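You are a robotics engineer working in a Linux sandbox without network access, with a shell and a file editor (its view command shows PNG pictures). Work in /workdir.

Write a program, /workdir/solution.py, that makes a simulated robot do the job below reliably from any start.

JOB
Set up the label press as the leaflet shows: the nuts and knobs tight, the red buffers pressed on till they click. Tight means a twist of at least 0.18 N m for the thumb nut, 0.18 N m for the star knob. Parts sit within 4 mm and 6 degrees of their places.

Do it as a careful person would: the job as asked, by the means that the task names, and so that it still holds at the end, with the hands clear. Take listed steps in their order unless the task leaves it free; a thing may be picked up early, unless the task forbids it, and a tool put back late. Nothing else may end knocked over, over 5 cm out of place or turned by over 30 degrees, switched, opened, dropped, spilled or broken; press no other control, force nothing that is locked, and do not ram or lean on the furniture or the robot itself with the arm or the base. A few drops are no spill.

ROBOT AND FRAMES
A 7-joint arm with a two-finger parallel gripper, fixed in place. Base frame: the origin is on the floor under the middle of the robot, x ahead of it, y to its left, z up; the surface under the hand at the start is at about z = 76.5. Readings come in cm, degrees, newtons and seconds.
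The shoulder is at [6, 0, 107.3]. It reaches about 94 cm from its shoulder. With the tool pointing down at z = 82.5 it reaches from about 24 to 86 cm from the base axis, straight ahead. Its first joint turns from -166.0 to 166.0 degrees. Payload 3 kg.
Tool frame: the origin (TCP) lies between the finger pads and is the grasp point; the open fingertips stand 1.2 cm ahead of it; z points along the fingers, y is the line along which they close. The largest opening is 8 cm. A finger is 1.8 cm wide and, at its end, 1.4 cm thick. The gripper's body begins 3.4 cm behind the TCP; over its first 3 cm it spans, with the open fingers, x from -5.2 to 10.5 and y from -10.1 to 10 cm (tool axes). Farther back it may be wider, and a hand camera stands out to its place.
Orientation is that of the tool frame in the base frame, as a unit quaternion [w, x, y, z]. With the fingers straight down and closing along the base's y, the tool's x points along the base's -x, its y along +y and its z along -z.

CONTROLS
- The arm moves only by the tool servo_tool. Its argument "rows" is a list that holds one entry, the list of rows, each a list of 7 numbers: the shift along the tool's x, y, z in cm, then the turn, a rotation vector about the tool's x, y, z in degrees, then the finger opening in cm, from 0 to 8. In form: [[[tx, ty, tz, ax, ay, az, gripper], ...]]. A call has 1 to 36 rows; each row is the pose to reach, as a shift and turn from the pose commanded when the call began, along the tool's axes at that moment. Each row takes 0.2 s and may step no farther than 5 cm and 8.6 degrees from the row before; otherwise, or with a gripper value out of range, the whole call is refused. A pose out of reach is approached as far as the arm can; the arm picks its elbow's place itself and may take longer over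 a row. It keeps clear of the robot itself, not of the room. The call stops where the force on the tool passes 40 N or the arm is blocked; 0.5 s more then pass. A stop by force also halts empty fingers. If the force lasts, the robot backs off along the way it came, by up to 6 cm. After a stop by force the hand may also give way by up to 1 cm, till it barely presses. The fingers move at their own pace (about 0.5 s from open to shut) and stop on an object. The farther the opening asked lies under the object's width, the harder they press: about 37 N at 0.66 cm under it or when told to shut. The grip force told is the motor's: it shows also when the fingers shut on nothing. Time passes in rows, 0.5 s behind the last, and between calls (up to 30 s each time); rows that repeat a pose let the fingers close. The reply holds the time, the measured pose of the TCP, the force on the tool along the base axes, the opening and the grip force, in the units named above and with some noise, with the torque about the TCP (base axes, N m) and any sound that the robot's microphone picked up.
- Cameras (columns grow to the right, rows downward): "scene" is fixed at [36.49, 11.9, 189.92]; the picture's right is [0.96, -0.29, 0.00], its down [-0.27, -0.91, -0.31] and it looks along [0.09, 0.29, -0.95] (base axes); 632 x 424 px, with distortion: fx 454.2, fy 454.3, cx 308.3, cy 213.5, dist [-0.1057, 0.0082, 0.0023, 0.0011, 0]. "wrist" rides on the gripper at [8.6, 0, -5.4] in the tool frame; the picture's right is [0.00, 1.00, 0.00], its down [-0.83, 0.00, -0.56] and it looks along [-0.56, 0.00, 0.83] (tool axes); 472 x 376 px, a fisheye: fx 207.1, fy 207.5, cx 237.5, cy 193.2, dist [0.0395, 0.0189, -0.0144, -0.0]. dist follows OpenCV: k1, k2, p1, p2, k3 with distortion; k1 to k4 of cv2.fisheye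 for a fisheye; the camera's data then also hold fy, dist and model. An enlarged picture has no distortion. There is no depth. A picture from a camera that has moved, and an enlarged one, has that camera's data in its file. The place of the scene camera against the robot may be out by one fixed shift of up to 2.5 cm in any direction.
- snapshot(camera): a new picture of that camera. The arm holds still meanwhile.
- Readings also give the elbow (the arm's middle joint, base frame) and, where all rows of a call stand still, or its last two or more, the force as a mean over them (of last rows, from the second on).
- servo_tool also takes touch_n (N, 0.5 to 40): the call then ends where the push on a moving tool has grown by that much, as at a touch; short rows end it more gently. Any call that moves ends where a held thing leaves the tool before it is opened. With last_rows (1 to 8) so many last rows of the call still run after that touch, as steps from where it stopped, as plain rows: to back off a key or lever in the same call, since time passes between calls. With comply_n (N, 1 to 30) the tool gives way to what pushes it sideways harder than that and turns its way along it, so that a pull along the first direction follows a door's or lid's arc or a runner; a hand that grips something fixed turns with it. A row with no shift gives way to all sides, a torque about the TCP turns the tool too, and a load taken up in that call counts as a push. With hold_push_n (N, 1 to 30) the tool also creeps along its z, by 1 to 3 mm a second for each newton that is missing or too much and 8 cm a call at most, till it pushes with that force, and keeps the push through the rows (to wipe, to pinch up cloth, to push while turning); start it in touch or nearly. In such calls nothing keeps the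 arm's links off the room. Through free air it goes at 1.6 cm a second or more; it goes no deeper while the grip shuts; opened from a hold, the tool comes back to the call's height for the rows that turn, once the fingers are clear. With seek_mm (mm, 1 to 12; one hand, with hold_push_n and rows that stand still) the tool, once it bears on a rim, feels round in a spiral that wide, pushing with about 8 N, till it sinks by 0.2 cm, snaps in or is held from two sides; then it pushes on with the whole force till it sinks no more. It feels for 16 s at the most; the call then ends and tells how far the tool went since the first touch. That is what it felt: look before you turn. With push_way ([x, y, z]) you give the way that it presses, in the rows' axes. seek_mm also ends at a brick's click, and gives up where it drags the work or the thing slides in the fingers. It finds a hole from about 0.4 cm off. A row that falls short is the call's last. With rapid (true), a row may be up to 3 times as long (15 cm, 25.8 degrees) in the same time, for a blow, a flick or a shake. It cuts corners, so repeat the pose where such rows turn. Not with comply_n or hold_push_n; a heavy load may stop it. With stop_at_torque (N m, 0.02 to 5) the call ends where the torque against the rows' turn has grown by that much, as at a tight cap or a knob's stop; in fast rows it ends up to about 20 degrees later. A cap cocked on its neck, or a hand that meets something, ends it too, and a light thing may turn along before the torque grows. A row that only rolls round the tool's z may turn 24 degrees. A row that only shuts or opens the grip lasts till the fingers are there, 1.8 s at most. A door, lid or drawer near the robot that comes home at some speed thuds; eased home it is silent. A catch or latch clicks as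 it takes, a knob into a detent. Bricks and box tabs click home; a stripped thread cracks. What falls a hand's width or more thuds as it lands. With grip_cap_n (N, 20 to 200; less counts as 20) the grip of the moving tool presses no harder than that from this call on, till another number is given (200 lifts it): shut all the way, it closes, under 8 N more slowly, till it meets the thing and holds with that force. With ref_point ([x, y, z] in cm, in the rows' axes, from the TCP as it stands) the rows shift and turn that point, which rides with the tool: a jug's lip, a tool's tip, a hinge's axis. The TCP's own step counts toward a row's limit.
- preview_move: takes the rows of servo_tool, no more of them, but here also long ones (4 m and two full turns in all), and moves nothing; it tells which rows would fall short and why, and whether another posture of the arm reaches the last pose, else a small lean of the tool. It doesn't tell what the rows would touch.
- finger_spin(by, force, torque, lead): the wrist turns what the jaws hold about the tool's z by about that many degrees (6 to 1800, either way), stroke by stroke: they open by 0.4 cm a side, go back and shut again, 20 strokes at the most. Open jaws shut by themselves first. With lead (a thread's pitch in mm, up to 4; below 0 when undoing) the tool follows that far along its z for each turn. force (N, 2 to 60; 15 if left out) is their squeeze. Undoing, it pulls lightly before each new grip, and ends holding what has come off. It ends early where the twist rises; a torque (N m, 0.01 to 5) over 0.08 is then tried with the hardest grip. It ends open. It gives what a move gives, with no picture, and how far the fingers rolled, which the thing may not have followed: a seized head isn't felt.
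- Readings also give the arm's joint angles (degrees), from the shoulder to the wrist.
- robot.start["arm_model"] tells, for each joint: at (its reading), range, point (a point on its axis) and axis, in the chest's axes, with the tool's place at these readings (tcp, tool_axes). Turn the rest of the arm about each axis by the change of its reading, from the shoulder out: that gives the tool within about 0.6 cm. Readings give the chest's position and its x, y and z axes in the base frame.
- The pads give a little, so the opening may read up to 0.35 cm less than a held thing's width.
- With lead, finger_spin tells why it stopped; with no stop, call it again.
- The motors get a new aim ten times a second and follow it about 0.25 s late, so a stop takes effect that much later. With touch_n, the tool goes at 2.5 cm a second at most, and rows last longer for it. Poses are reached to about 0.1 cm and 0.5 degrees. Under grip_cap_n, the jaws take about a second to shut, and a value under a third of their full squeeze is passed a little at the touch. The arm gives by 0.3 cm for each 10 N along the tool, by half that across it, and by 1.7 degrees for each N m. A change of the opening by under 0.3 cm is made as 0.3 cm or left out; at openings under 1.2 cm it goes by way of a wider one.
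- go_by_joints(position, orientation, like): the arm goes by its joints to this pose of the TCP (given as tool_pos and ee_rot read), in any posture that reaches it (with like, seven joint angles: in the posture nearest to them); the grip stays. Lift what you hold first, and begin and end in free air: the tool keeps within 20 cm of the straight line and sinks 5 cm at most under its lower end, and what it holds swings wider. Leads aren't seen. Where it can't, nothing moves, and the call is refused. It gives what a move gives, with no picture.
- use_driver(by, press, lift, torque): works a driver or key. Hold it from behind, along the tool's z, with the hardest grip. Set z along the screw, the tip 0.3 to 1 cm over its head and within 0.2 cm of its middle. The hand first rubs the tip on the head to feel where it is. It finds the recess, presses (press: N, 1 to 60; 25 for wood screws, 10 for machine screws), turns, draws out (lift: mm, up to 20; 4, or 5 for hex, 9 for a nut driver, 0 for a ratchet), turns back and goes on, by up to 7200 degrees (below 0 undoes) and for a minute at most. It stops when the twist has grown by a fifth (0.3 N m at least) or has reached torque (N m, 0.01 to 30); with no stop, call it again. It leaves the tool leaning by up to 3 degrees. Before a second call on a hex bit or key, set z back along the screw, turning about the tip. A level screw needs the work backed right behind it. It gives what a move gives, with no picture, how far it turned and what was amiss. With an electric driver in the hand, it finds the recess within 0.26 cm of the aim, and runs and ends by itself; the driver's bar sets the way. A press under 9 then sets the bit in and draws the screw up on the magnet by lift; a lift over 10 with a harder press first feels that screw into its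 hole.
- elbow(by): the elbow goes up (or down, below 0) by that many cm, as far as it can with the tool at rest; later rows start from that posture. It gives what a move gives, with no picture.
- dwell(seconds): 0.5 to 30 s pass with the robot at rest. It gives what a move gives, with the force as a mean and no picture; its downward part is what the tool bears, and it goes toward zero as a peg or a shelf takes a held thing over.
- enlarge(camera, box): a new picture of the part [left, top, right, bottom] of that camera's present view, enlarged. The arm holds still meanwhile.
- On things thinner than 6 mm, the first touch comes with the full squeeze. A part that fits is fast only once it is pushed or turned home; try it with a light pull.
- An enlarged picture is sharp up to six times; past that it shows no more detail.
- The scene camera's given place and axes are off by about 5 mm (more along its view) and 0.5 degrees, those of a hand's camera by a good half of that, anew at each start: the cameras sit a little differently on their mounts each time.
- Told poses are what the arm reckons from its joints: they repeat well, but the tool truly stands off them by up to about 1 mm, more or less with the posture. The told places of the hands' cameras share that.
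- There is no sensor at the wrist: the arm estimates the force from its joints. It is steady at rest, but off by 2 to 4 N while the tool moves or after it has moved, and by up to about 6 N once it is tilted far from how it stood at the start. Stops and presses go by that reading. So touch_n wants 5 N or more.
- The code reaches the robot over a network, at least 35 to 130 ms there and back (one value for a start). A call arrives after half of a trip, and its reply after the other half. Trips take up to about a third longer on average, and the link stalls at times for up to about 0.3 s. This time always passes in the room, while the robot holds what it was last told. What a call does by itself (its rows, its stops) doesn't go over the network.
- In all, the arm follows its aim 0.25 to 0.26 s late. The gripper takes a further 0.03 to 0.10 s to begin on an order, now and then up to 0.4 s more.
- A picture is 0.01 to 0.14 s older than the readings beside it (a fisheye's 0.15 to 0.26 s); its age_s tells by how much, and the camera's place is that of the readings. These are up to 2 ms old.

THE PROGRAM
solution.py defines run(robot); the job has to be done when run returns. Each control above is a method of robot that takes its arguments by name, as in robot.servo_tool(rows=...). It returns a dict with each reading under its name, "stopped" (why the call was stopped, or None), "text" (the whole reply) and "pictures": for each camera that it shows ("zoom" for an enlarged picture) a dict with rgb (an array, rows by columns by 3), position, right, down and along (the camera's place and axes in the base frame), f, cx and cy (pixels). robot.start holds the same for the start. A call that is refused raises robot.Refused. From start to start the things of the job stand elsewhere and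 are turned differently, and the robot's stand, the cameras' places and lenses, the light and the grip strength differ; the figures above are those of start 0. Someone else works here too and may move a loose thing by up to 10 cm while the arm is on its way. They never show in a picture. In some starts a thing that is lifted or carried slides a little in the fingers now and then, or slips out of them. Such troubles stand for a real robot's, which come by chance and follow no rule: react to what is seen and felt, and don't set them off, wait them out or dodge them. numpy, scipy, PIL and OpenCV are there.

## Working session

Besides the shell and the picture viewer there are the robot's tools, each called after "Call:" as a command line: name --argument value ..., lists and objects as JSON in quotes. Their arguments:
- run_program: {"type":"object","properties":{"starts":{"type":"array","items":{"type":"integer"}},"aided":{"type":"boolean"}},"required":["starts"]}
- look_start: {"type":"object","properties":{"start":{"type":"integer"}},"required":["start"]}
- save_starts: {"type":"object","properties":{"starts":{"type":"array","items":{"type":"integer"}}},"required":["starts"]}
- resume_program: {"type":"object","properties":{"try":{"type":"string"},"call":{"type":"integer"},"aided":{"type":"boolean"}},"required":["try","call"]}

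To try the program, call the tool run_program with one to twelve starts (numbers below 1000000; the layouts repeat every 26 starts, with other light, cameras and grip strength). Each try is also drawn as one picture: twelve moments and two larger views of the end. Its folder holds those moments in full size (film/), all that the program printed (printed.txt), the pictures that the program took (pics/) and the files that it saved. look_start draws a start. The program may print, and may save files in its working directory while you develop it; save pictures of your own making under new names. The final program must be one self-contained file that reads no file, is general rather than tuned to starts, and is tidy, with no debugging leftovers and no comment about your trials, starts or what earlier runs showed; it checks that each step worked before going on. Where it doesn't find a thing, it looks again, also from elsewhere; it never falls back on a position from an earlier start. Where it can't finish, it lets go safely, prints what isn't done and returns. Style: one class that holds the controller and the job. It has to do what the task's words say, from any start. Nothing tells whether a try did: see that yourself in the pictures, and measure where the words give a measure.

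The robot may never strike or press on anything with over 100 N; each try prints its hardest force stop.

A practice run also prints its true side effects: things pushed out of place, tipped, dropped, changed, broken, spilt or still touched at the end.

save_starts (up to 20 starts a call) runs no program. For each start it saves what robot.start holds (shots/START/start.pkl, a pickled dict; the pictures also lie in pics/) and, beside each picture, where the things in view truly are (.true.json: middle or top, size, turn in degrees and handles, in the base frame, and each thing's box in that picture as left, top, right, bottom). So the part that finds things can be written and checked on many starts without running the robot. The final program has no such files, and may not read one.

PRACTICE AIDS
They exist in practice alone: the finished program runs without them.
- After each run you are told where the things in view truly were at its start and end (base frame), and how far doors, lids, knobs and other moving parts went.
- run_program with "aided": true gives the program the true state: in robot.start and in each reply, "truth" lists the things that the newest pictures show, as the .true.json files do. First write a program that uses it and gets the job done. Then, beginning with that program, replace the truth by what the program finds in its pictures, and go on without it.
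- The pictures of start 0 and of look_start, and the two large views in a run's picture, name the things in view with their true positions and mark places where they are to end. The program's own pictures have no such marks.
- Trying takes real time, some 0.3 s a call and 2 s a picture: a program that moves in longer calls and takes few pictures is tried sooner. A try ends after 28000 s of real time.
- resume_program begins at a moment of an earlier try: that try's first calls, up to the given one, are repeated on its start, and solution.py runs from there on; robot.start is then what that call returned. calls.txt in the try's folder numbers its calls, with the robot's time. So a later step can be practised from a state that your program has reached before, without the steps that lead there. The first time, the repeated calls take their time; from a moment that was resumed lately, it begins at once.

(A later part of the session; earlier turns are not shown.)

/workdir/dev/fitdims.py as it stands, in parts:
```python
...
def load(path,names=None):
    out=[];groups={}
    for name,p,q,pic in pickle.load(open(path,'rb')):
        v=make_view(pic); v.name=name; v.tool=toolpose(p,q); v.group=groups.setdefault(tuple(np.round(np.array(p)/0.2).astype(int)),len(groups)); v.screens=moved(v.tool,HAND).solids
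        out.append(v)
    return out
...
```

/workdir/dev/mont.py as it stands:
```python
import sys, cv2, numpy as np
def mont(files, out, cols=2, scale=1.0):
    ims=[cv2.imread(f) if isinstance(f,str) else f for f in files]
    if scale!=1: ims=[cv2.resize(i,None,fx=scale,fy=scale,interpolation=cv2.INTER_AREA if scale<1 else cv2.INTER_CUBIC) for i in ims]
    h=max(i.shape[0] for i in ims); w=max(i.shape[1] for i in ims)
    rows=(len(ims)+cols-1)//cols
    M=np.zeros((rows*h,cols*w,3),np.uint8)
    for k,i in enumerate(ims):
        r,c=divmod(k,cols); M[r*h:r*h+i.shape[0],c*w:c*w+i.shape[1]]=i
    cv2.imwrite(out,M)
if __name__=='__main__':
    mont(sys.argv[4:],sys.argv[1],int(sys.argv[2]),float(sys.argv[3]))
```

```bash
cd /workdir; ls; ls dev runs; wc -l dev/*.py; cat dev/geo.py
```

```text
dev
pics
runs
shots
solution.py
start0
dev:
base.py
board0.pkl
e1.py
e2.py
e3.py
e4.py
fit_board.py
fit_board2.py
fit_parts.py
fitdims.py
geo.py
m1.png
m2.png
m3.png
m4.png
mont.py
show.py
view0.py

runs:
002_start0
004_start0
005_start0
006_start0
007_start1
008_start2
   61 dev/base.py
   12 dev/e1.py
   22 dev/e2.py
   26 dev/e3.py
   18 dev/e4.py
   27 dev/fit_board.py
   22 dev/fit_board2.py
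   48 dev/fit_parts.py
   59 dev/fitdims.py
  236 dev/geo.py
   12 dev/mont.py
   11 dev/show.py
   25 dev/view0.py
  579 total
import itertools
from types import SimpleNamespace as Record

import cv2
import numpy as np
from scipy import ndimage
from scipy.spatial.transform import Rotation

# ---------------------------------------------------------------- frames
# Lengths are in cm and angles in degrees. A pose is a 4 x 4 matrix.


def pose(shift=(0, 0, 0), turn=(0, 0, 0)):
    out = np.eye(4)
    out[:3, :3] = Rotation.from_rotvec(turn, degrees=True).as_matrix()
    out[:3, 3] = shift
    return out


def upright(x, y, z, yaw=0.0):
    return pose((x, y, z), (0, 0, yaw))


def inverse(T):
    out = np.eye(4)
    out[:3, :3] = T[:3, :3].T
    out[:3, 3] = -T[:3, :3].T @ T[:3, 3]
    return out


def apply(T, points):
    return np.asarray(points, float) @ T[:3, :3].T + T[:3, 3]


def turn_of(T):
    return Rotation.from_matrix(T[:3, :3]).as_rotvec(degrees=True)


def unit(v):
    v = np.asarray(v, float)
    return v / np.maximum(np.linalg.norm(v, axis=-1, keepdims=True), 1e-9)


def heading(v):
    return float(np.degrees(np.arctan2(v[1], v[0])))


def wrap(angle, period=360.0):
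    return (angle + period / 2) % period - period / 2


# ---------------------------------------------------------------- cameras


def make_view(picture):
    """A picture with its camera: T is the camera's pose (right, down, along)."""
    axes = np.array([picture["right"], picture["down"], picture["along"]], float).T
    u, _, vt = np.linalg.svd(axes)
    T = np.eye(4)
    T[:3, :3], T[:3, 3] = u @ vt, picture["position"]
    return Record(rgb=picture["rgb"], T=T, told=T, lens=picture.get("model"), dist=picture.get("dist"),
                  f=np.array([picture["f"], picture.get("fy", picture["f"])]),
                  c=np.array([picture["cx"], picture["cy"]]))


def to_pixels(view, v):
    """Pixels of points given in the camera's axes."""
    if view.lens == "fisheye":
        r = np.maximum(np.hypot(v[..., 0], v[..., 1]), 1e-9)
        a = np.arctan2(r, v[..., 2])
        bent = a * np.polyval([*view.dist[::-1], 1.0], a * a)
        return view.c + view.f * v[..., :2] * (bent / r)[..., None]
    xy = v[..., :2] / np.maximum(v[..., 2:], 1e-3)
    if view.lens == "radial":
        k1, k2, p1, p2, k3 = view.dist
        x, y = xy[..., 0], xy[..., 1]
        r2 = x * x + y * y
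        gain = np.where(r2 < 1.5, 1 + r2 * (k1 + r2 * (k2 + r2 * k3)), 1.0)
        xy = np.stack([x * gain + 2 * p1 * x * y + p2 * (r2 + 2 * x * x),
                       y * gain + p1 * (r2 + 2 * y * y) + 2 * p2 * x * y], -1)
    return view.c + view.f * xy


def project(view, points):
    return to_pixels(view, apply(inverse(view.T), points))


def in_picture(view, pixels, margin=0):
    h, w = view.rgb.shape[:2]
    return ((pixels >= margin) & (pixels <= np.array([w, h]) - 1 - margin)).all(-1)


def sample(image, pixels):
    flat = np.clip(pixels, -1e4, 1e4).astype(np.float32).reshape(pixels.shape[0], -1, 2)
    out = cv2.remap(image, flat[..., 0], flat[..., 1], cv2.INTER_LINEAR, borderMode=cv2.BORDER_REPLICATE)
    return out.reshape(pixels.shape[:-1] + image.shape[2:])


# ---------------------------------------------------------------- shapes
# A shape holds points on its sharp edges (with the edges' directions), its round
# sides (whose outline depends on the eye) and the convex solids that it is made of.

SPACING = 0.15


def shape(*pieces, edges=(), sides=(), solids=()):
    return Record(edges=[*edges] + [e for p in pieces for e in p.edges],
                  sides=[*sides] + [s for p in pieces for s in p.sides],
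                  solids=[*solids] + [s for p in pieces for s in p.solids])


def moved(T, item):
    R = T[:3, :3]
    return shape(edges=[(apply(T, p), t @ R.T) for p, t in item.edges],
                 sides=[(apply(T, a), apply(T, b), ra, rb) for a, b, ra, rb in item.sides],
                 solids=[Record(corners=apply(T, s.corners), normals=s.normals @ R.T,
                                offsets=s.offsets + s.normals @ R.T @ T[:3, 3]) for s in item.solids])


def line(a, b, trim=0.12):
    a, b = np.array(a, float), np.array(b, float)
    length = np.linalg.norm(b - a)
    count = int(np.clip(length / SPACING + 0.37, 3, 40))
    points = a + np.linspace(trim, length - trim, count)[:, None] * unit(b - a)
    return shape(edges=[(points, np.tile(unit(b - a), (count, 1)))])


def loop(x, y, z, radius):
    """A level closed edge; radius is a number or a function of the angle."""
    at = radius if callable(radius) else lambda angle: radius + 0 * angle
    count = int(np.clip(2 * np.pi * at(0.0) / SPACING, 24, 60))
    angle = (np.arange(count) + 0.5) * 2 * np.pi / count

    def point(a):
        return np.column_stack([x + at(a) * np.cos(a), y + at(a) * np.sin(a), z + 0 * a])
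    return shape(edges=[(point(angle), unit(point(angle + 0.01) - point(angle - 0.01)))])


def frame(xs, ys, z, trim=0.12):
    corners = [(xs[0], ys[0], z), (xs[1], ys[0], z), (xs[1], ys[1], z), (xs[0], ys[1], z)]
    return shape(*[line(a, b, trim) for a, b in zip(corners, corners[1:] + corners[:1])])


def brick(xs, ys, zs):
    """A box without marked edges."""
    low, high = np.sort([xs, ys, zs], axis=1).T
    return shape(solids=[Record(corners=np.array(list(itertools.product(xs, ys, zs)), float),
                                normals=np.vstack([np.eye(3), -np.eye(3)]), offsets=np.r_[high, -low])])


def box(xs, ys, zs, trim=0.12):
    posts = [line((x, y, zs[0]), (x, y, zs[1])) for x in xs for y in ys] if trim < 0.3 else []
    return shape(brick(xs, ys, zs), frame(xs, ys, zs[0], trim), frame(xs, ys, zs[1], trim), *posts)


def drum(x, y, zs, radius, top=None):
    """An upright cylinder, or a cone if it has another radius at its top, without marked edges."""
    top = radius if top is None else top
    angle = np.arange(12) * np.pi / 6
    ring = np.column_stack([np.cos(angle), np.sin(angle), 0 * angle])
    corners = np.vstack([(x, y, zs[0]) + radius * ring, (x, y, zs[1]) + top * ring])
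    walls = unit(np.cross(np.roll(corners[:12], -1, 0) - corners[:12], corners[12:] - corners[:12]))
    return shape(solids=[Record(corners=corners, normals=np.vstack([walls, (0, 0, 1), (0, 0, -1)]),
                                offsets=np.r_[(walls * corners[:12]).sum(1), zs[1], -zs[0]])])


def rod(x, y, zs, radius, top=None):
    side = (np.array([x, y, zs[0]], float), np.array([x, y, zs[1]], float), radius, radius if top is None else top)
    return shape(drum(x, y, zs, radius, top), sides=[side])


def outline(item, eye):
    """Points and directions of all edges of a shape, for an eye given in the shape's frame."""
    points, tangents = [p for p, _ in item.edges], [t for _, t in item.edges]
    for a, b, ra, rb in item.sides:
        axis, length = unit(b - a), np.linalg.norm(b - a)
        away = (eye - a) - ((eye - a) @ axis) * axis
        lean = (ra + (rb - ra) * ((eye - a) @ axis) / length) / max(np.linalg.norm(away), 1e-6)
        if abs(lean) < 0.95:
            share = np.linspace(0.08, 0.92, int(np.clip(length / SPACING + 0.37, 3, 20)))[:, None]
            for sign in (1, -1):
                out = lean * unit(away) + sign * np.sqrt(1 - lean ** 2) * np.cross(axis, unit(away))
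                points.append((a + ra * out) * (1 - share) + (b + rb * out) * share)
                tangents.append(np.tile(unit(b - a + (rb - ra) * out), (len(share), 1)))
    return np.vstack(points), np.vstack(tangents)


def hidden(points, eye, solids, grow):
    """Which points lie behind or inside the solids, each grown by that much."""
    out = np.zeros(len(points), bool)
    rays = eye - points
    for s in solids:
        gap, rate = s.offsets + grow - points @ s.normals.T, rays @ s.normals.T
        reach = gap / np.where(np.abs(rate) < 1e-9, 1e-9, rate)
        enter = np.where(rate <= -1e-9, reach, 0).max(1).clip(0)
        out |= enter < np.where(rate > -1e-9, reach, 1).min(1).clip(None, 1)
    return out


# ---------------------------------------------------------------- fitting shapes to pictures


def find_edges(view, item, T, reach, screens=()):
    """Looks for the visible edges of a shape at pose T within reach (cm) of where they should be."""
    eye = apply(inverse(T), view.T[:3, 3])
    points, tangents = outline(item, eye)
    world = apply(T, points)
    pixels = project(view, world)
    seen = in_picture(view, pixels, 4) & ~hidden(points, eye, item.solids, -0.02)
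    seen &= ~hidden(world, view.T[:3, 3], screens, 0.08)
    along = project(view, apply(T, points + 0.01 * tangents)) - pixels
    scale = view.f[0] / apply(inverse(view.T), world)[:, 2].clip(1)
    index = np.flatnonzero(seen & (np.linalg.norm(along, axis=1) > 0.002 * scale))
    along, pixels, scale = unit(along[index]), pixels[index], scale[index]
    across = along[:, ::-1] * (1, -1)
    found = Record(view=view, index=index, points=points[index], across=across, scale=scale,
                   pixels=pixels, strength=np.zeros(len(index)))
    if len(index) == 0:
        return found
    if not hasattr(view, "smooth"):
        view.smooth = np.sqrt(cv2.GaussianBlur(view.rgb.astype(np.float32), (0, 0), 0.7) + 8.0)
    span = np.clip(reach * scale, 2.0, 60.0)
    steps = np.arange(-np.ceil(span.max()) - 2, np.ceil(span.max()) + 2.1, 0.5)
    grid = (pixels[:, None, None] + steps[None, :, None, None] * across[:, None, None]
            + np.array([-2.0, -1.0, 0.0, 1.0, 2.0])[None, None, :, None] * along[:, None, None])
    profile = sample(view.smooth, grid).mean(2)
    slope = np.linalg.norm(profile[:, 4:] - profile[:, :-4], axis=2)
    steps = steps[2:-2]
    peak = (slope >= np.roll(slope, 1, 1)) & (slope >= np.roll(slope, -1, 1)) & (np.abs(steps) <= span[:, None])
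    merit = peak * np.minimum(slope, 2.0 + 0.1 * slope) * np.exp(-(steps / span[:, None]) ** 2)
    best, rows = merit.argmax(1).clip(1, len(steps) - 2), np.arange(len(index))
    left, middle, right = (slope[rows, best + k] for k in (-1, 0, 1))
    offset = steps[best] + 0.25 * np.clip((left - right) / np.minimum(left - 2 * middle + right, -1e-6), -1, 1)
    found.pixels = pixels + offset[:, None] * across
    found.strength = np.where(merit[rows, best] > 0, np.clip((middle - 0.3) / 0.9, 0, 1), 0)
    return found
```

```bash
cd /workdir; cat dev/base.py; cat dev/view0.py; cat dev/fit_parts.py
```

```text
import numpy as np, cv2, time, pickle
from scipy.spatial.transform import Rotation as Rot

def down(yaw, tilt=0.0):
    """tool z down; tool x (camera side) points along yaw"""
    a=np.radians(yaw)
    x=np.array([np.cos(a),np.sin(a),0]); z=np.array([0,0,-1.0]); y=np.cross(z,x)
    return np.column_stack([x,y,z])@Rot.from_euler('y',tilt,degrees=True).as_matrix()

class B:
    def __init__(s,robot):
        s.robot=robot; s.r=robot.start; s.g=8.0
    def pose(s):
        q=s.r['ee_rot']; return np.array(s.r['tool_pos']),Rot.from_quat([q[1],q[2],q[3],q[0]]).as_matrix()
    def rel(s,p,R):
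        az=np.degrees(np.arctan2(p[1],p[0]-6)); yaw=np.degrees(np.arctan2(R[0,1],-R[1,1]))
        yaw=np.degrees(np.arctan2(R[1,1],R[0,1]))+90
        return (yaw-az-180+135)%360-135, az
    def move(s,p,R=None,g=None,step=4.5,hold=1,**kw):
        p0,R0=s.pose(); p=np.array(p,float)
        if R is None: R=R0
        if g is not None: s.g=g
        r0,a0=s.rel(p0,R0); r1,a1=s.rel(p,R)
        dy=(r1+a1)-(r0+a0)
        Rz=lambda a: Rot.from_euler('z',a,degrees=True).as_matrix()
        rv=Rot.from_matrix((Rz(dy)@R0).T@R).as_rotvec(degrees=True)
        d=p-p0
        n=int(max(1,np.ceil(np.linalg.norm(d)/step),np.ceil((abs(dy)+np.linalg.norm(rv))/8)))
        if n+hold>36:
            s.move(p0+d/2,Rz(dy/2)@R0@Rot.from_rotvec(rv/2,degrees=True).as_matrix(),hold=0)
            return s.move(p,R,g,step,hold,**kw)
        rows=[]
        for k in list(range(1,n+1))+[n]*hold:
            Rk=Rz(dy*k/n)@R0@Rot.from_rotvec(rv*k/n,degrees=True).as_matrix()
            rows.append([*(R0.T@d*k/n),*Rot.from_matrix(R0.T@Rk).as_rotvec(degrees=True),s.g])
        t=time.time()
        s.r=s.robot.servo_tool(rows=[[[float(v) for v in r] for r in rows]],**kw)
        p1,R1=s.pose()
        print('move',len(rows),'t',s.r['time'],'err',np.round(p1-p,2),np.round(Rot.from_matrix(R.T@R1).as_rotvec(degrees=True),2),s.r['stopped'],'F',s.r['force'],s.r['joint angles'],list(s.r['pictures'].keys()) if 'pictures' in s.r else None,'real %.1f'%(time.time()-t))
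        return s.r
    def cam(s):
        p,R=s.pose(); C=p+R@[8.6,0,-5.4]
        return C,np.array([R@[0,1,0],R@[-0.8269,0,-0.5623],R@[-0.5623,0,0.8269]])
    def px(s,P):
        C,A=s.cam(); v=(np.atleast_2d(P)-C)@A.T
        r=np.hypot(v[:,0],v[:,1]); th=np.arctan2(r,v[:,2]); k=s.robot.start['pictures']['wrist']
        d=k['dist']; td=th*(1+d[0]*th**2+d[1]*th**4+d[2]*th**6+d[3]*th**8)
        return np.column_stack([k['cx']+k['f']*td*v[:,0]/r,k['cy']+k['fy']*td*v[:,1]/r])
    def zoom(s,P,rad):
        C,A=s.cam(); u=s.px(P)[0]; h=max(207*rad/np.linalg.norm(np.array(P)-C),30)
        box=[int(max(0,u[0]-h)),int(max(0,u[1]-h)),int(min(472,u[0]+h)),int(min(376,u[1]+h))]
        t=time.time()
        r=s.robot.enlarge(camera='wrist',box=box)
        z=r['pictures']['zoom']
        print('zoom',box,r['text'][:60],z['f'],z['cx'],z['cy'],z['rgb'].shape,'real %.1f'%(time.time()-t))
        return z
    def view(s,P,yaw,dist,elev=56):
        """camera looks at P from azimuth yaw, tool straight down"""
        R=down(yaw); a=np.radians(yaw); e=np.radians(elev)
        C=np.array(P)+dist*np.array([np.cos(a)*np.cos(e),np.sin(a)*np.cos(e),np.sin(e)])
        return s.move(C-R@[8.6,0,-5.4],R)
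import numpy as np, cv2, json, pickle
from scipy.spatial.transform import Rotation as Rot
def loadpic(path):
    d=json.load(open(path+'.json')); d['rgb']=cv2.imread(path+'.png')[:,:,::-1].copy(); return d
def proj(d,P):
    A=np.array([d['right'],d['down'],d['along']]); v=(P-np.array(d['position']))@A.T
    x,y=v[...,0]/v[...,2],v[...,1]/v[...,2]
    return np.stack([d['cx']+d['f']*x,d['cy']+d['f']*y],-1)
def back(d,u,z):
    A=np.array([d['right'],d['down'],d['along']]); r=np.array([(u[0]-d['cx'])/d['f'],(u[1]-d['cy'])/d['f'],1])@A
    C=np.array(d['position']); return C+r*(z-C[2])/r[2]
def ortho(d,c,yaw,z,w,h,res,grid=1):
    a=np.radians(yaw); u=np.array([np.cos(a),np.sin(a),0]); v=np.array([-np.sin(a),np.cos(a),0])
    X,Y=np.meshgrid(np.arange(-w/2,w/2,res),-np.arange(-h/2,h/2,res))
    P=np.array([c[0],c[1],z])+X[...,None]*u+Y[...,None]*v
    q=proj(d,P).astype(np.float32)
    im=cv2.remap(d['rgb'],q[...,0],q[...,1],cv2.INTER_CUBIC)[:,:,::-1].copy()
    return im
def grid(im,w,h,res,step=1):
    im=im.copy(); o=im.copy()
    for x in np.arange(-int(w/2),int(w/2)+1,step):
        px=int(round((x+w/2)/res)); cv2.line(o,(px,0),(px,im.shape[0]),(255,255,0),1); cv2.putText(im,'%g'%x,(px+1,10),0,0.33,(0,255,255),1)
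    for y in np.arange(-int(h/2),int(h/2)+1,step):
        py=int(round((-y+h/2)/res)); cv2.line(o,(0,py),(im.shape[1],py),(255,255,0),1); cv2.putText(im,'%g'%y,(0,py-1),0,0.33,(0,255,255),1)
    return cv2.addWeighted(im,0.8,o,0.2,0)
import sys; sys.path.insert(0,'dev')
from fitdims import *
from mont import mont
import inspect
T0,_,m=pickle.load(open('dev/board0.pkl','rb'))
views=load('runs/006_start0/log.pkl')
def block(a=1.1,b=3.1,h=3.0,s=0.65,c=0.8,f=1.3,hy=1.9,hr=0.35):
    p=[brick((-a,a),(-b,b),(0,f)),frame((-a,a),(-b,b),0)]
    for t in (1,-1):
        p+=[brick((-a,a),(t*s,t*b),(0,h-0.05)),loop(0,t*hy,h,hr),line((-a,t*b,h),(a,t*b,h))]
        for x in (a,-a): p+=[line((x,t*c,h),(x,t*b,h)),line((x,t*b,0),(x,t*b,h)),line((x,t*s,f),(x,t*s,h-0.2)),line((x,-s,f),(x,s,f))]
    return shape(*p)
def strap(a=1.1,b=3.1,h=1.0,hy=1.9,hr=0.35): return shape(box((-a,a),(-b,b),(0,h)),loop(0,hy,h,hr),loop(0,-hy,h,hr))
def clamp(a=5.5,b=1.0,h=1.0,hx=3.5,hr=0.35): return shape(box((-a,a),(-b,b),(0,h)),loop(hx,0,h,hr),loop(-hx,0,h,hr))
def platen(a=5.5,b=2.8,h=1.6,hx=4.3,hr=0.45): return shape(box((-a,a),(-b,b),(0,h),0.6),loop(hx,0,h,hr),loop(-hx,0,h,hr))
def peg(r0=0.4,h0=1.2,r=0.75,h1=4.4,h=5.4,rt=0.4): return shape(rod(0,0,(0.1,h0),r0),rod(0,0,(h0,h1),r),rod(0,0,(h1,h),r,rt),loop(0,0,h,rt),loop(0,0,h0,r))
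def buffer(r=0.8,h=1.8): return shape(rod(0,0,(0,h),r),loop(0,0,h,r),loop(0,0,0,r))
def nut(r=1.3,d=0.05,h=1.5,h0=0.4,r0=0.9,hr=0.33): return shape(rod(0,0,(h0,h),r-0.02),loop(0,0,h,r-d),loop(0,0,h,hr),loop(0,0,h0,r-d),rod(0,0,(0,h0),r0),loop(0,0,0,r0))
def knob(r=1.36,d=0.13,d2=0.0,h=1.8,h0=0.6,r0=0.9,hr=0.33):
    f=lambda a:r+d*np.cos(5*a)+d2*np.cos(10*a)
    return shape(drum(0,0,(h0,h),r-d),loop(0,0,h,f),loop(0,0,h0,f),loop(0,0,h,hr),rod(0,0,(0,h0),r0))
def pot(r=1.9,h0=3.3,R=2.1,h=4.2): return shape(rod(0,0,(0,h0),r),rod(0,0,(h0,h-0.1),R),loop(0,0,h-0.03,R-0.03),loop(0,0,h0,R),loop(0,0,0,r))
def squeegee(a=4.0,b=0.9,h=5.5,h0=2.2,ba=3.8,bb=0.3): return shape(box((-a,a),(-b,b),(h0,h),0.6),box((-ba,ba),(-bb,bb),(0,h0)))
def arm(L=10,r=0.6,za=0.9,ya=2.85,bl=7.2,b0=1.85,b1=3.85,bh=2.0,pl=5.5,p0=-3.85,ph=0.6,sx=3.5,sy=-2.4,sh=3.8,sr=0.3):
    X=pose((0,ya,za),(0,90,0))
    p=[box((-bl,bl),(b0,b1),(0,bh)),brick((-pl,pl),(p0,b0),(0,ph)),line((-pl,p0,ph),(pl,p0,ph)),line((-pl,p0,0),(pl,p0,0))]
    for s in (1,-1):
        p+=[moved(X,shape(rod(0,0,sorted((s*bl,s*L)),r),loop(0,0,s*L,r))),line((s*pl,p0,ph),(s*pl,b0,ph)),line((s*pl,p0,0),(s*pl,b0,0)),rod(s*sx,sy,(ph,sh),sr),loop(s*sx,sy,sh,sr-0.03)]
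    return shape(*p)
def screen(a=10,b=8.6,h=1.6,ia=8,i0=-6.6,i1=6,hx=3.5,hy=7.4,hr=0.37,m=0.1,ma=7.3,m0=-5.9,m1=5.3):
    return shape(brick((-a,a),(-b,i0),(0,h)),brick((-a,a),(i1,b),(0,h)),brick((-a,-ia),(-b,b),(0,h)),brick((ia,a),(-b,b),(0,h)),frame((-a,a),(-b,b),h),frame((-a,a),(-b,b),0),frame((-ia,ia),(i0,i1),h),loop(hx,hy,h,hr),loop(-hx,hy,h,hr),frame((-ma,ma),(m0,m1),m))
Z=73.85
P=dict(block=(66.7,23.2,-10),strap=(69.8,1.9,-103),clamp=(7.3,55.9,-66),platen=(57.2,26.9,56),peg=(64.8,32.5,0),buffer=(45.1,21.1,0),nut=(77.6,7,0),knob=(55.0,14.2,0),pot=(72.2,44.7,0),squeegee=(70.1,15.9,-149),arm=(6.4,70.4,-52),screen=(23.5,83.1,-115))
if __name__=='__main__':
  ims=[]
  for k in sys.argv[1:]:
    f=globals()[k]; dims={a:v.default for a,v in inspect.signature(f).parameters.items()}
    vs=[v for v in views if v.name==k]; x,y,yaw=P[k]
    if k=='knob':
        import view0
        pic=[l[3] for l in pickle.load(open('runs/006_start0/log.pkl','rb'))][91]
        x,y,_=view0.back(pic,(189,256),76.3); yaw=heading(view0.back(pic,(190,372),76.5)-[x,y,0])
    T=upright(x,y,Z,yaw)
    print('==',k)
    T,dims,_=fitall(vs,f,dims,[],T,m,False,[0.4,0.3,0.2],pose_sig=(1,1,0.05,1e-4,1e-4,3),verbose=False)
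    T,dims,_=fitall(vs,f,dims,list(dims),T,m,False,[0.5,0.4,0.3,0.3,0.2,0.2,0.1,0.1,0.05,0.05,0.03,0.03],pose_sig=(1,1,0.3,1e-4,1e-4,3),wob=(0.015,0.03))
    ims+=[draw(v,f(**dims),T,v.screens) for v in vs]
  mont(ims,'dev/m1.png',3)
```

View /workdir/start0/pics/000_scene.png

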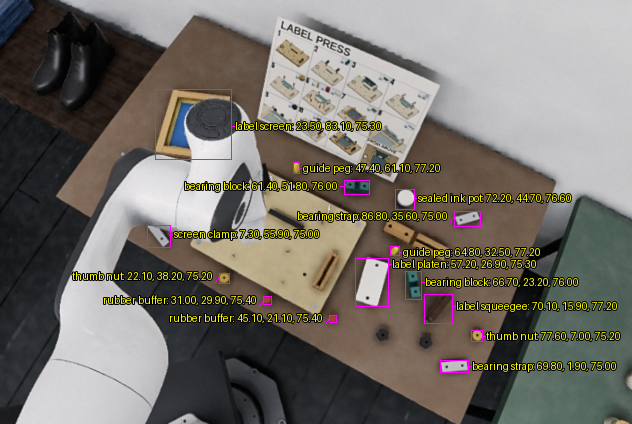

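View /workdir/start0/pics/000_wrist.png

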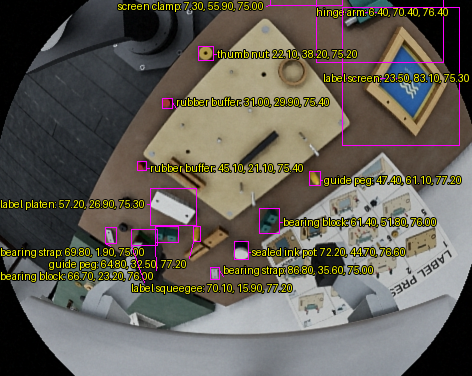

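```bash
cd /workdir; cat dev/fitdims.py; cat dev/fit_board2.py; cat dev/mont.py; ls shots/0 shots/0/pics; python3 -c "
import json
d=json.load(open('shots/0/pics/000_scene.true.json'))
print(json.dumps(d)[:3500])"
```

```text
"""development: fit dimensions, pose and camera mount to many pictures"""
import sys; sys.path.insert(0,'dev')
from geo import *
import pickle
def draw(view,item,T,screens=(),scale=1):
    im=np.ascontiguousarray(view.rgb[:,:,::-1])
    if scale!=1: im=cv2.resize(im,None,fx=scale,fy=scale,interpolation=cv2.INTER_CUBIC)
    e=find_edges(view,item,T,0.01,screens)
    if len(e.index):
        for p in project(view,apply(T,e.points)):
            cv2.circle(im,(int(round(((p[0]+.5)*scale-.5)*16)),int(round(((p[1]+.5)*scale-.5)*16))),12,(255,0,255),-1,cv2.LINE_AA,4)
    return im
HAND=shape(brick((-3,3),(-10,10),(-9,-3.4)),*[brick((-1.1,1.1),(s*3.9,s*5.6),(-1.2,1.3)) for s in (1,-1)],*[brick((-1.2,1.2),(s*4.2,s*7.5),(-3.6,-0.8)) for s in (1,-1)])
def toolpose(p,q):
    T=np.eye(4); T[:3,3]=p; T[:3,:3]=Rotation.from_quat([*q[1:],q[0]]).as_matrix(); return T
def load(path,names=None):
    out=[];groups={}
    for name,p,q,pic in pickle.load(open(path,'rb')):
        v=make_view(pic); v.name=name; v.tool=toolpose(p,q); v.group=groups.setdefault(tuple(np.round(np.array(p)/0.2).astype(int)),len(groups)); v.screens=moved(v.tool,HAND).solids
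        out.append(v)
    return out
def fitall(views,build,dims,free,T,mount,fitmount,reaches,pose_sig=(10,10,10,1e-4,1e-4,10),wob=(0.04,0.05),verbose=True):
    """dims: dict; free: names; unknowns: pose(6), mount(6), dims, per-group wobble(6)"""
    groups=sorted({v.group for v in views}); G=len(groups); nd=len(free)
    x=np.zeros(12+nd+6*G); x[6:12]=mount; d0=np.array([dims[k] for k in free])
    sig=np.r_[pose_sig,([0.5]*3+[0.5]*3 if fitmount else [1e-5]*6),[1.0]*nd,([wob[0]]*3+[wob[1]]*3)*G]
    x0=x.copy()
    def state(x):
        return T@pose(x[:3],x[3:6]),{**dims,**dict(zip(free,d0+x[12:12+nd]))}
    def cam(v,x):
        g=12+nd+6*groups.index(v.group); w=x[g:g+6]
        return v.told@pose(x[6:9],x[9:12])@pose(w[:3],w[3:])
    for reach in reaches:
        Tc,dc=state(x); item=build(**dc)
        items=[build(**{**dc,k:dc[k]+1e-4}) for k in free]
        H=np.diag(1/sig**2); b=-(x-x0)/sig**2; allr=[]
        for v in views:
            v.T=cam(v,x); e=find_edges(v,item,Tc,reach,v.screens)
            if len(e.index)<3: continue
            eye=apply(inverse(Tc),v.T[:3,3])
            def res(pts,Tc,C): return ((to_pixels(v,apply(inverse(C)@Tc,pts))-e.pixels)*e.across).sum(1)
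            r=res(e.points,Tc,v.T); J=np.zeros((len(r),len(x))); g=12+nd+6*groups.index(v.group)
            for k in [*range(12),*range(g,g+6)]:
                y=x.copy(); y[k]+=1e-4; J[:,k]=(res(e.points,state(y)[0],cam(v,y))-r)/1e-4
            for k,it in enumerate(items):
                p=outline(it,eye)[0]
                if len(p)==len(outline(item,eye)[0]): J[:,12+k]=(res(p[e.index],Tc,v.T)-r)/1e-4
            c=np.maximum(reach*e.scale*0.5,0.8); w=e.strength/(1+(r/c)**2)**2
            H+=(J.T*w)@J; b-=(J.T*w)@r; allr.append(np.abs(r[e.strength>.5]))
        x+=np.linalg.solve(H,b)
        allr=np.concatenate(allr)
    if verbose: print('n',len(allr),'median px',np.median(allr).round(2),'<1px',(allr<1).mean().round(2))
    for v in views: v.T=cam(v,x)
    Tc,dc=state(x); sd=np.sqrt(np.diag(np.linalg.inv(H)))
    if verbose:
        print('pose',Tc[:3,3].round(3),turn_of(Tc).round(2),'mount',x[6:12].round(3),'sd',sd[6:12].round(3))
        print({k:round(float(dc[k]),3) for k in free})
        print('wobble rms',x[12+nd:].reshape(-1,6).std(0).round(3))
    return Tc,dc,x[6:12]
import sys; sys.path.insert(0,'dev')
from fit_board import *
T,dims,m=pickle.load(open('dev/board0.pkl','rb'))
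views=load('runs/006_start0/log.pkl')[:67]
import view0
for g,ks in enumerate(((3,4,5,6,7),(11,12,13,14,15),(18,19,20,21,22),(26,27,28,29,30))):
    for k in ks:
        v=make_view(view0.loadpic(f'runs/004_start0/pics/{k:03d}_zoom')); v.group=100+g; v.name='x'
        Tc=np.eye(4); Tc[:3,:3]=np.array([[0,1,0],[-0.8269,0,-0.5623],[-0.5623,0,0.8269]]).T; Tc[:3,3]=[8.6,0,-5.4]
        v.screens=moved(v.told@inverse(Tc),HAND).solids; views.append(v)
dims.update(sh=4.95,str_=0.25,ph=3.7,ptr=0.17,li=0.42,fh=1.0,fr=0.18)
def b2(**d):
    qh2=d.pop('qh2'); qr2=d.pop('qr2'); fr2=d.pop('fr2'); fh2=d.pop('fh2')
    return shape(board(**d),*[shape(loop(s*d['qx'],d['qy'],qh2,qr2),loop(s*d['fx'],d['fy'],fh2,fr2)) for s in (1,-1)])
dims.update(qh2=1.1,qr2=0.28,fr2=0.3,fh2=0.88)
T,dims,m=fitall(views,b2,dims,list(dims),T,m,True,[0.2,0.1,0.1,0.05,0.05,0.05,0.03,0.03],pose_sig=(1,1,1e-4,1e-4,1e-4,1),wob=(0.02,0.03))
it=b2(**dims)
ims=[]
for i,P in ((36,(-8.5,9.5,4)),(27,(8.5,9.5,3)),(69,(-8.5,9.5,3)),(5,(-4.3,-3,1)),(68,(-7,-10.5,1)),(65,(15.2,-3,1.6))):
    im=draw(views[i],it,T,views[i].screens,3); c=(project(views[i],apply(T,[P]))[0]*3).astype(int).clip(236,472*3-236)
    ims.append(im[c[1]-236:c[1]+236,c[0]-236:c[0]+236])
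mont(ims+[cv2.imread('dev/m1.png')[:472,k*472:k*472+472] for k in range(3)],'dev/m2.png',3)
import sys, cv2, numpy as np
def mont(files, out, cols=2, scale=1.0):
    ims=[cv2.imread(f) if isinstance(f,str) else f for f in files]
    if scale!=1: ims=[cv2.resize(i,None,fx=scale,fy=scale,interpolation=cv2.INTER_AREA if scale<1 else cv2.INTER_CUBIC) for i in ims]
    h=max(i.shape[0] for i in ims); w=max(i.shape[1] for i in ims)
    rows=(len(ims)+cols-1)//cols
    M=np.zeros((rows*h,cols*w,3),np.uint8)
    for k,i in enumerate(ims):
        r,c=divmod(k,cols); M[r*h:r*h+i.shape[0],c*w:c*w+i.shape[1]]=i
    cv2.imwrite(out,M)
if __name__=='__main__':
    mont(sys.argv[4:],sys.argv[1],int(sys.argv[2]),float(sys.argv[3]))
shots/0:
pics
start.pkl

shots/0/pics:
000_scene.json
000_scene.png
000_scene.true.json
000_wrist.json
000_wrist.png
000_wrist.true.json
{"time_s": 0.0, "things": [{"name": "bearing block", "centre": [61.4, 51.8, 76.0], "size": [2.2, 6.2, 3.0], "yaw": 68.0, "tilt": 0, "foot_top_z": [74.5, 77.5], "box": [344, 180, 369, 194]}, {"name": "bearing strap", "centre": [69.8, 1.9, 75.0], "size": [2.2, 6.2, 1.0], "yaw": -103.0, "tilt": 0, "foot_top_z": [74.5, 75.5], "box": [440, 360, 468, 372]}, {"name": "guide peg", "centre": [64.8, 32.5, 77.2], "size": [1.5, 1.5, 5.4], "yaw": -33.0, "tilt": 0, "foot_top_z": [74.5, 79.9], "box": [390, 246, 399, 255]}, {"name": "bearing block", "centre": [66.7, 23.2, 76.0], "size": [2.2, 6.2, 3.0], "yaw": -10.0, "tilt": 0, "foot_top_z": [74.5, 77.5], "box": [405, 271, 421, 299]}, {"name": "bearing strap", "centre": [86.8, 35.6, 75.0], "size": [2.2, 6.2, 1.0], "yaw": 89.0, "tilt": 0, "foot_top_z": [74.5, 75.5], "box": [454, 211, 480, 226]}, {"name": "guide peg", "centre": [47.4, 61.1, 77.2], "size": [1.5, 1.5, 5.4], "yaw": -95.0, "tilt":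 0, "foot_top_z": [74.5, 79.9], "box": [293, 162, 299, 173]}, {"name": "hinge arm", "centre": [6.4, 70.4, 76.4], "size": [20.0, 7.7, 3.8], "yaw": -52.0, "tilt": 0, "foot_top_z": [74.5, 78.3]}, {"name": "label platen", "centre": [57.2, 26.9, 75.3], "size": [11.0, 5.6, 1.6], "yaw": 56.0, "tilt": 0, "foot_top_z": [74.5, 76.1], "box": [355, 258, 388, 306]}, {"name": "label screen", "centre": [23.5, 83.1, 75.3], "size": [20.0, 17.2, 1.6], "yaw": -115.0, "tilt": 0, "foot_top_z": [74.5, 76.1], "box": [155, 89, 231, 159]}, {"name": "screen clamp", "centre": [7.3, 55.9, 75.0], "size": [11.0, 2.0, 1.0], "yaw": -66.0, "tilt": 0, "foot_top_z": [74.5, 75.5], "box": [147, 225, 170, 247]}, {"name": "label squeegee", "centre": [70.1, 15.9, 77.2], "size": [8.0, 1.8, 5.5], "yaw": -149.0, "tilt": 0, "foot_top_z": [74.5, 80.0], "box": [424, 294, 452, 323]}, {"name": "sealed ink pot", "centre": [72.2, 44.7, 76.6], "size": [4.2, 4.2, 4.2], "yaw": 18.0, "tilt": 0, "foot_top_z": [74.5, 78.7], "box": [395, 189, 414, 209]}, {"name": "thumb nut", "centre": [22.1, 38.2, 75.2], "size": [2.6, 2.6, 1.5], "yaw": 50.0, "tilt": 0, "foot_top_z": [74.5, 76.0], "box": [219, 273, 229, 283]}, {"name": "rubber buffer", "centre": [31.0, 29.9, 75.4], "size": [1.6, 1.6, 1.8], "yaw": 84.0, "tilt": 0, "foot_top_z": [74.5, 76.3], "box": [263, 296, 271, 304]}, {"name": "thumb nut", "centre": [77.6, 7.0, 75.2], "size": [2.6, 2.6, 1.5], "yaw": -170.0, "tilt": 0, "foot_top_z": [74.5, 76.0], "box": [471, 330, 482, 341]}, {"name": "rubber buffer", "centre": [45.1, 21.1, 75.4], "size": [1.6, 1.6, 1.8], "yaw": 155.0, "tilt": 0, "foot_top_z": [74.5, 76.3], "box": [329, 315, 336, 322]}]}
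```

```bash
cd /workdir; export OMP_NUM_THREADS=1 OPENBLAS_NUM_THREADS=1; cat dev/e3.py | head -30; python3 -c "
import pickle,sys,numpy as np
sys.path.insert(0,'dev')
from mont import mont
L=pickle.load(open('runs/007_start1/log.pkl','rb'))
for i,l in enumerate(L): 
    p=l[-1]; print(i,l[0],p['rgb'].shape,p['f'],p['cx'],p['cy'],p['along'],p.get('model'))
mont([l[-1]['rgb'][:,:,::-1] for l in L[7:13]],'dev/m1.png',3)
s=pickle.load(open('shots/0/start.pkl','rb'))
print(s.keys()); print(s['arm_model']); print({k:v for k,v in s['pictures']['scene'].items() if k!='rgb'})
"
```

```text
def run(robot):
    b=B(robot)
    log=[]
    sc=robot.start['pictures']['scene']
    A=np.array([sc['right'],sc['down'],sc['along']])
    P=np.array([25,50,100.0])
    print(sc['position'])
    az=np.degrees(np.arctan2(sc['position'][1]-P[1],sc['position'][0]-P[0]))
    def shot(name):
        p,R=b.pose(); v=A@(p+R@[2,0,-7]-sc['position']); u=np.array([sc['cx'],sc['cy']])+sc['f']*v[:2]/v[2]; h=sc['f']*15/v[2]
        r=robot.enlarge(camera='scene',box=[int(max(0,u[0]-h*1.4)),int(max(0,u[1]-h)),int(min(632,u[0]+1.4*h)),int(min(424,u[1]+h))])
        log.append((name,b.r['tool_pos'],b.r['ee_rot'],dict(r['pictures']['zoom'])))
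    for yaw,tilt in ((az,0),(az+45,0),(az+90,0),(az+180,0),(az,30),(az,-30),(az,60)):
        b.move(P,down(yaw,tilt)); shot('hand')
    b.move([45,20,100],down(210))
    for g in (8,5,2.2,0):
        b.move([45,20,100],down(210),g=g,hold=4); print(b.r['width'])
        for box in ([130,215,345,335],[100,220,200,320],[275,220,375,320]) if g==8 else ([int(237-25-g*13),225,int(237+25+g*13),325],):
            r=robot.enlarge(camera='wrist',box=box); log.append(('f%g'%b.r['width'],b.r['tool_pos'],b.r['ee_rot'],dict(r['pictures']['zoom'])))
    pickle.dump(log,open('log.pkl','wb'))
    # fine positioning
    p=np.array([45,20,95.0]); R=down(210)
    b.move(p,R)
    for k in range(4): b.move(p,R)
    for d in (0.02,0.04,0.06,0.1,0.2,0.1,0): b.move(p+[d,0,0],R)
    for d in (0.1,0.2,0.4,0.2,0): b.move(p,down(210+d))
0 hand (421, 632, 3) 1178.3 356.7 402.8 [ 0.804  -0.1163 -0.5831] None
1 hand (421, 632, 3) 1185.7 336.4 407.5 [ 0.804  -0.1163 -0.5831] None
2 hand (421, 632, 3) 1207.3 328.8 419.9 [ 0.804  -0.1163 -0.5831] None
3 hand (421, 632, 3) 1227.0 358.3 435.4 [ 0.804  -0.1163 -0.5831] None
4 hand (421, 632, 3) 1219.0 358.0 432.6 [ 0.804  -0.1163 -0.5831] None
5 hand (421, 632, 3) 1169.1 354.8 353.6 [ 0.804  -0.1163 -0.5831] None
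6 hand (421, 632, 3) 1267.6 361.0 438.5 [ 0.804  -0.1163 -0.5831] None
7 f8 (472, 472, 3) 355.3 235.8 61.8 [ 0.484   0.2802 -0.829 ] None
8 f8 (472, 472, 3) 681.3 596.8 -83.6 [ 0.484   0.2802 -0.829 ] None
9 f8 (472, 472, 3) 681.3 -125.2 -83.6 [ 0.484   0.2802 -0.8289] None
10 f5 (472, 472, 3) 448.4 237.3 28.5 [ 0.4924  0.2812 -0.8237] None
11 f2.21 (472, 472, 3) 787.6 240.5 -115.4 [ 0.49    0.2854 -0.8237] None
12 f0 (472, 472, 3) 828.0 238.3 -127.9 [ 0.4914  0.274  -0.8267] None
dict_keys(['stopped', 'text', 'time', 'tool_pos', 'ee_rot', 'force', 'torque', 'width', 'grip_force', 'joint angles', 'elbow', 'chest position', 'chest axes', 'pictures', 'arm_model'])
{'at': [57.62, -6.7, 0.3, 120.61, 0.04, 66.09, 57.8], 'range': [[-164.0, 164.0], [-99.0, 99.0], [-164.0, 164.0], [6.0, 174.0], [-164.0, 164.0], [-33.0, 179.0], [-209.0, 119.0]], 'point': [[6.0, 0.0, 0.0], [6.0, 0.0, 0.0], [4.02, -3.11, 31.38], [8.38, 3.83, 32.35], [28.8, 36.4, 24.33], [28.8, 36.4, 24.33], [33.48, 43.86, 13.63]], 'axis': [[0.0, 0.0, 1.0], [-0.8445, 0.5356, 0.0], [-0.0625, -0.0986, 0.9932], [-0.8473, 0.5312, -0.0006], [0.4858, 0.7744, -0.4053], [-0.8471, 0.5314, 0.0], [0.0, 0.0001, -1.0]], 'slides': [False, False, False, False, False, False, False], 'tcp': [33.48, 43.86, 3.63], 'tool_axes': [[-1.0, -0.0017, 0.0], [-0.0017, 1.0, 0.0001], [0.0, 0.0001, -1.0]]}
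{'position': array([ 36.49,  11.9 , 189.92]), 'right': array([ 0.9582, -0.2861,  0.    ]), 'down': array([-0.2723, -0.9121, -0.3064]), 'along': array([ 0.0876,  0.2935, -0.9519]), 'f': 454.2, 'cx': 308.3, 'cy': 213.5, 'fy': 454.3, 'dist': array([-0.1057,  0.0082,  0.0023,  0.0011,  0.    ]), 'model': 'radial', 'age_s': 0.122}
```

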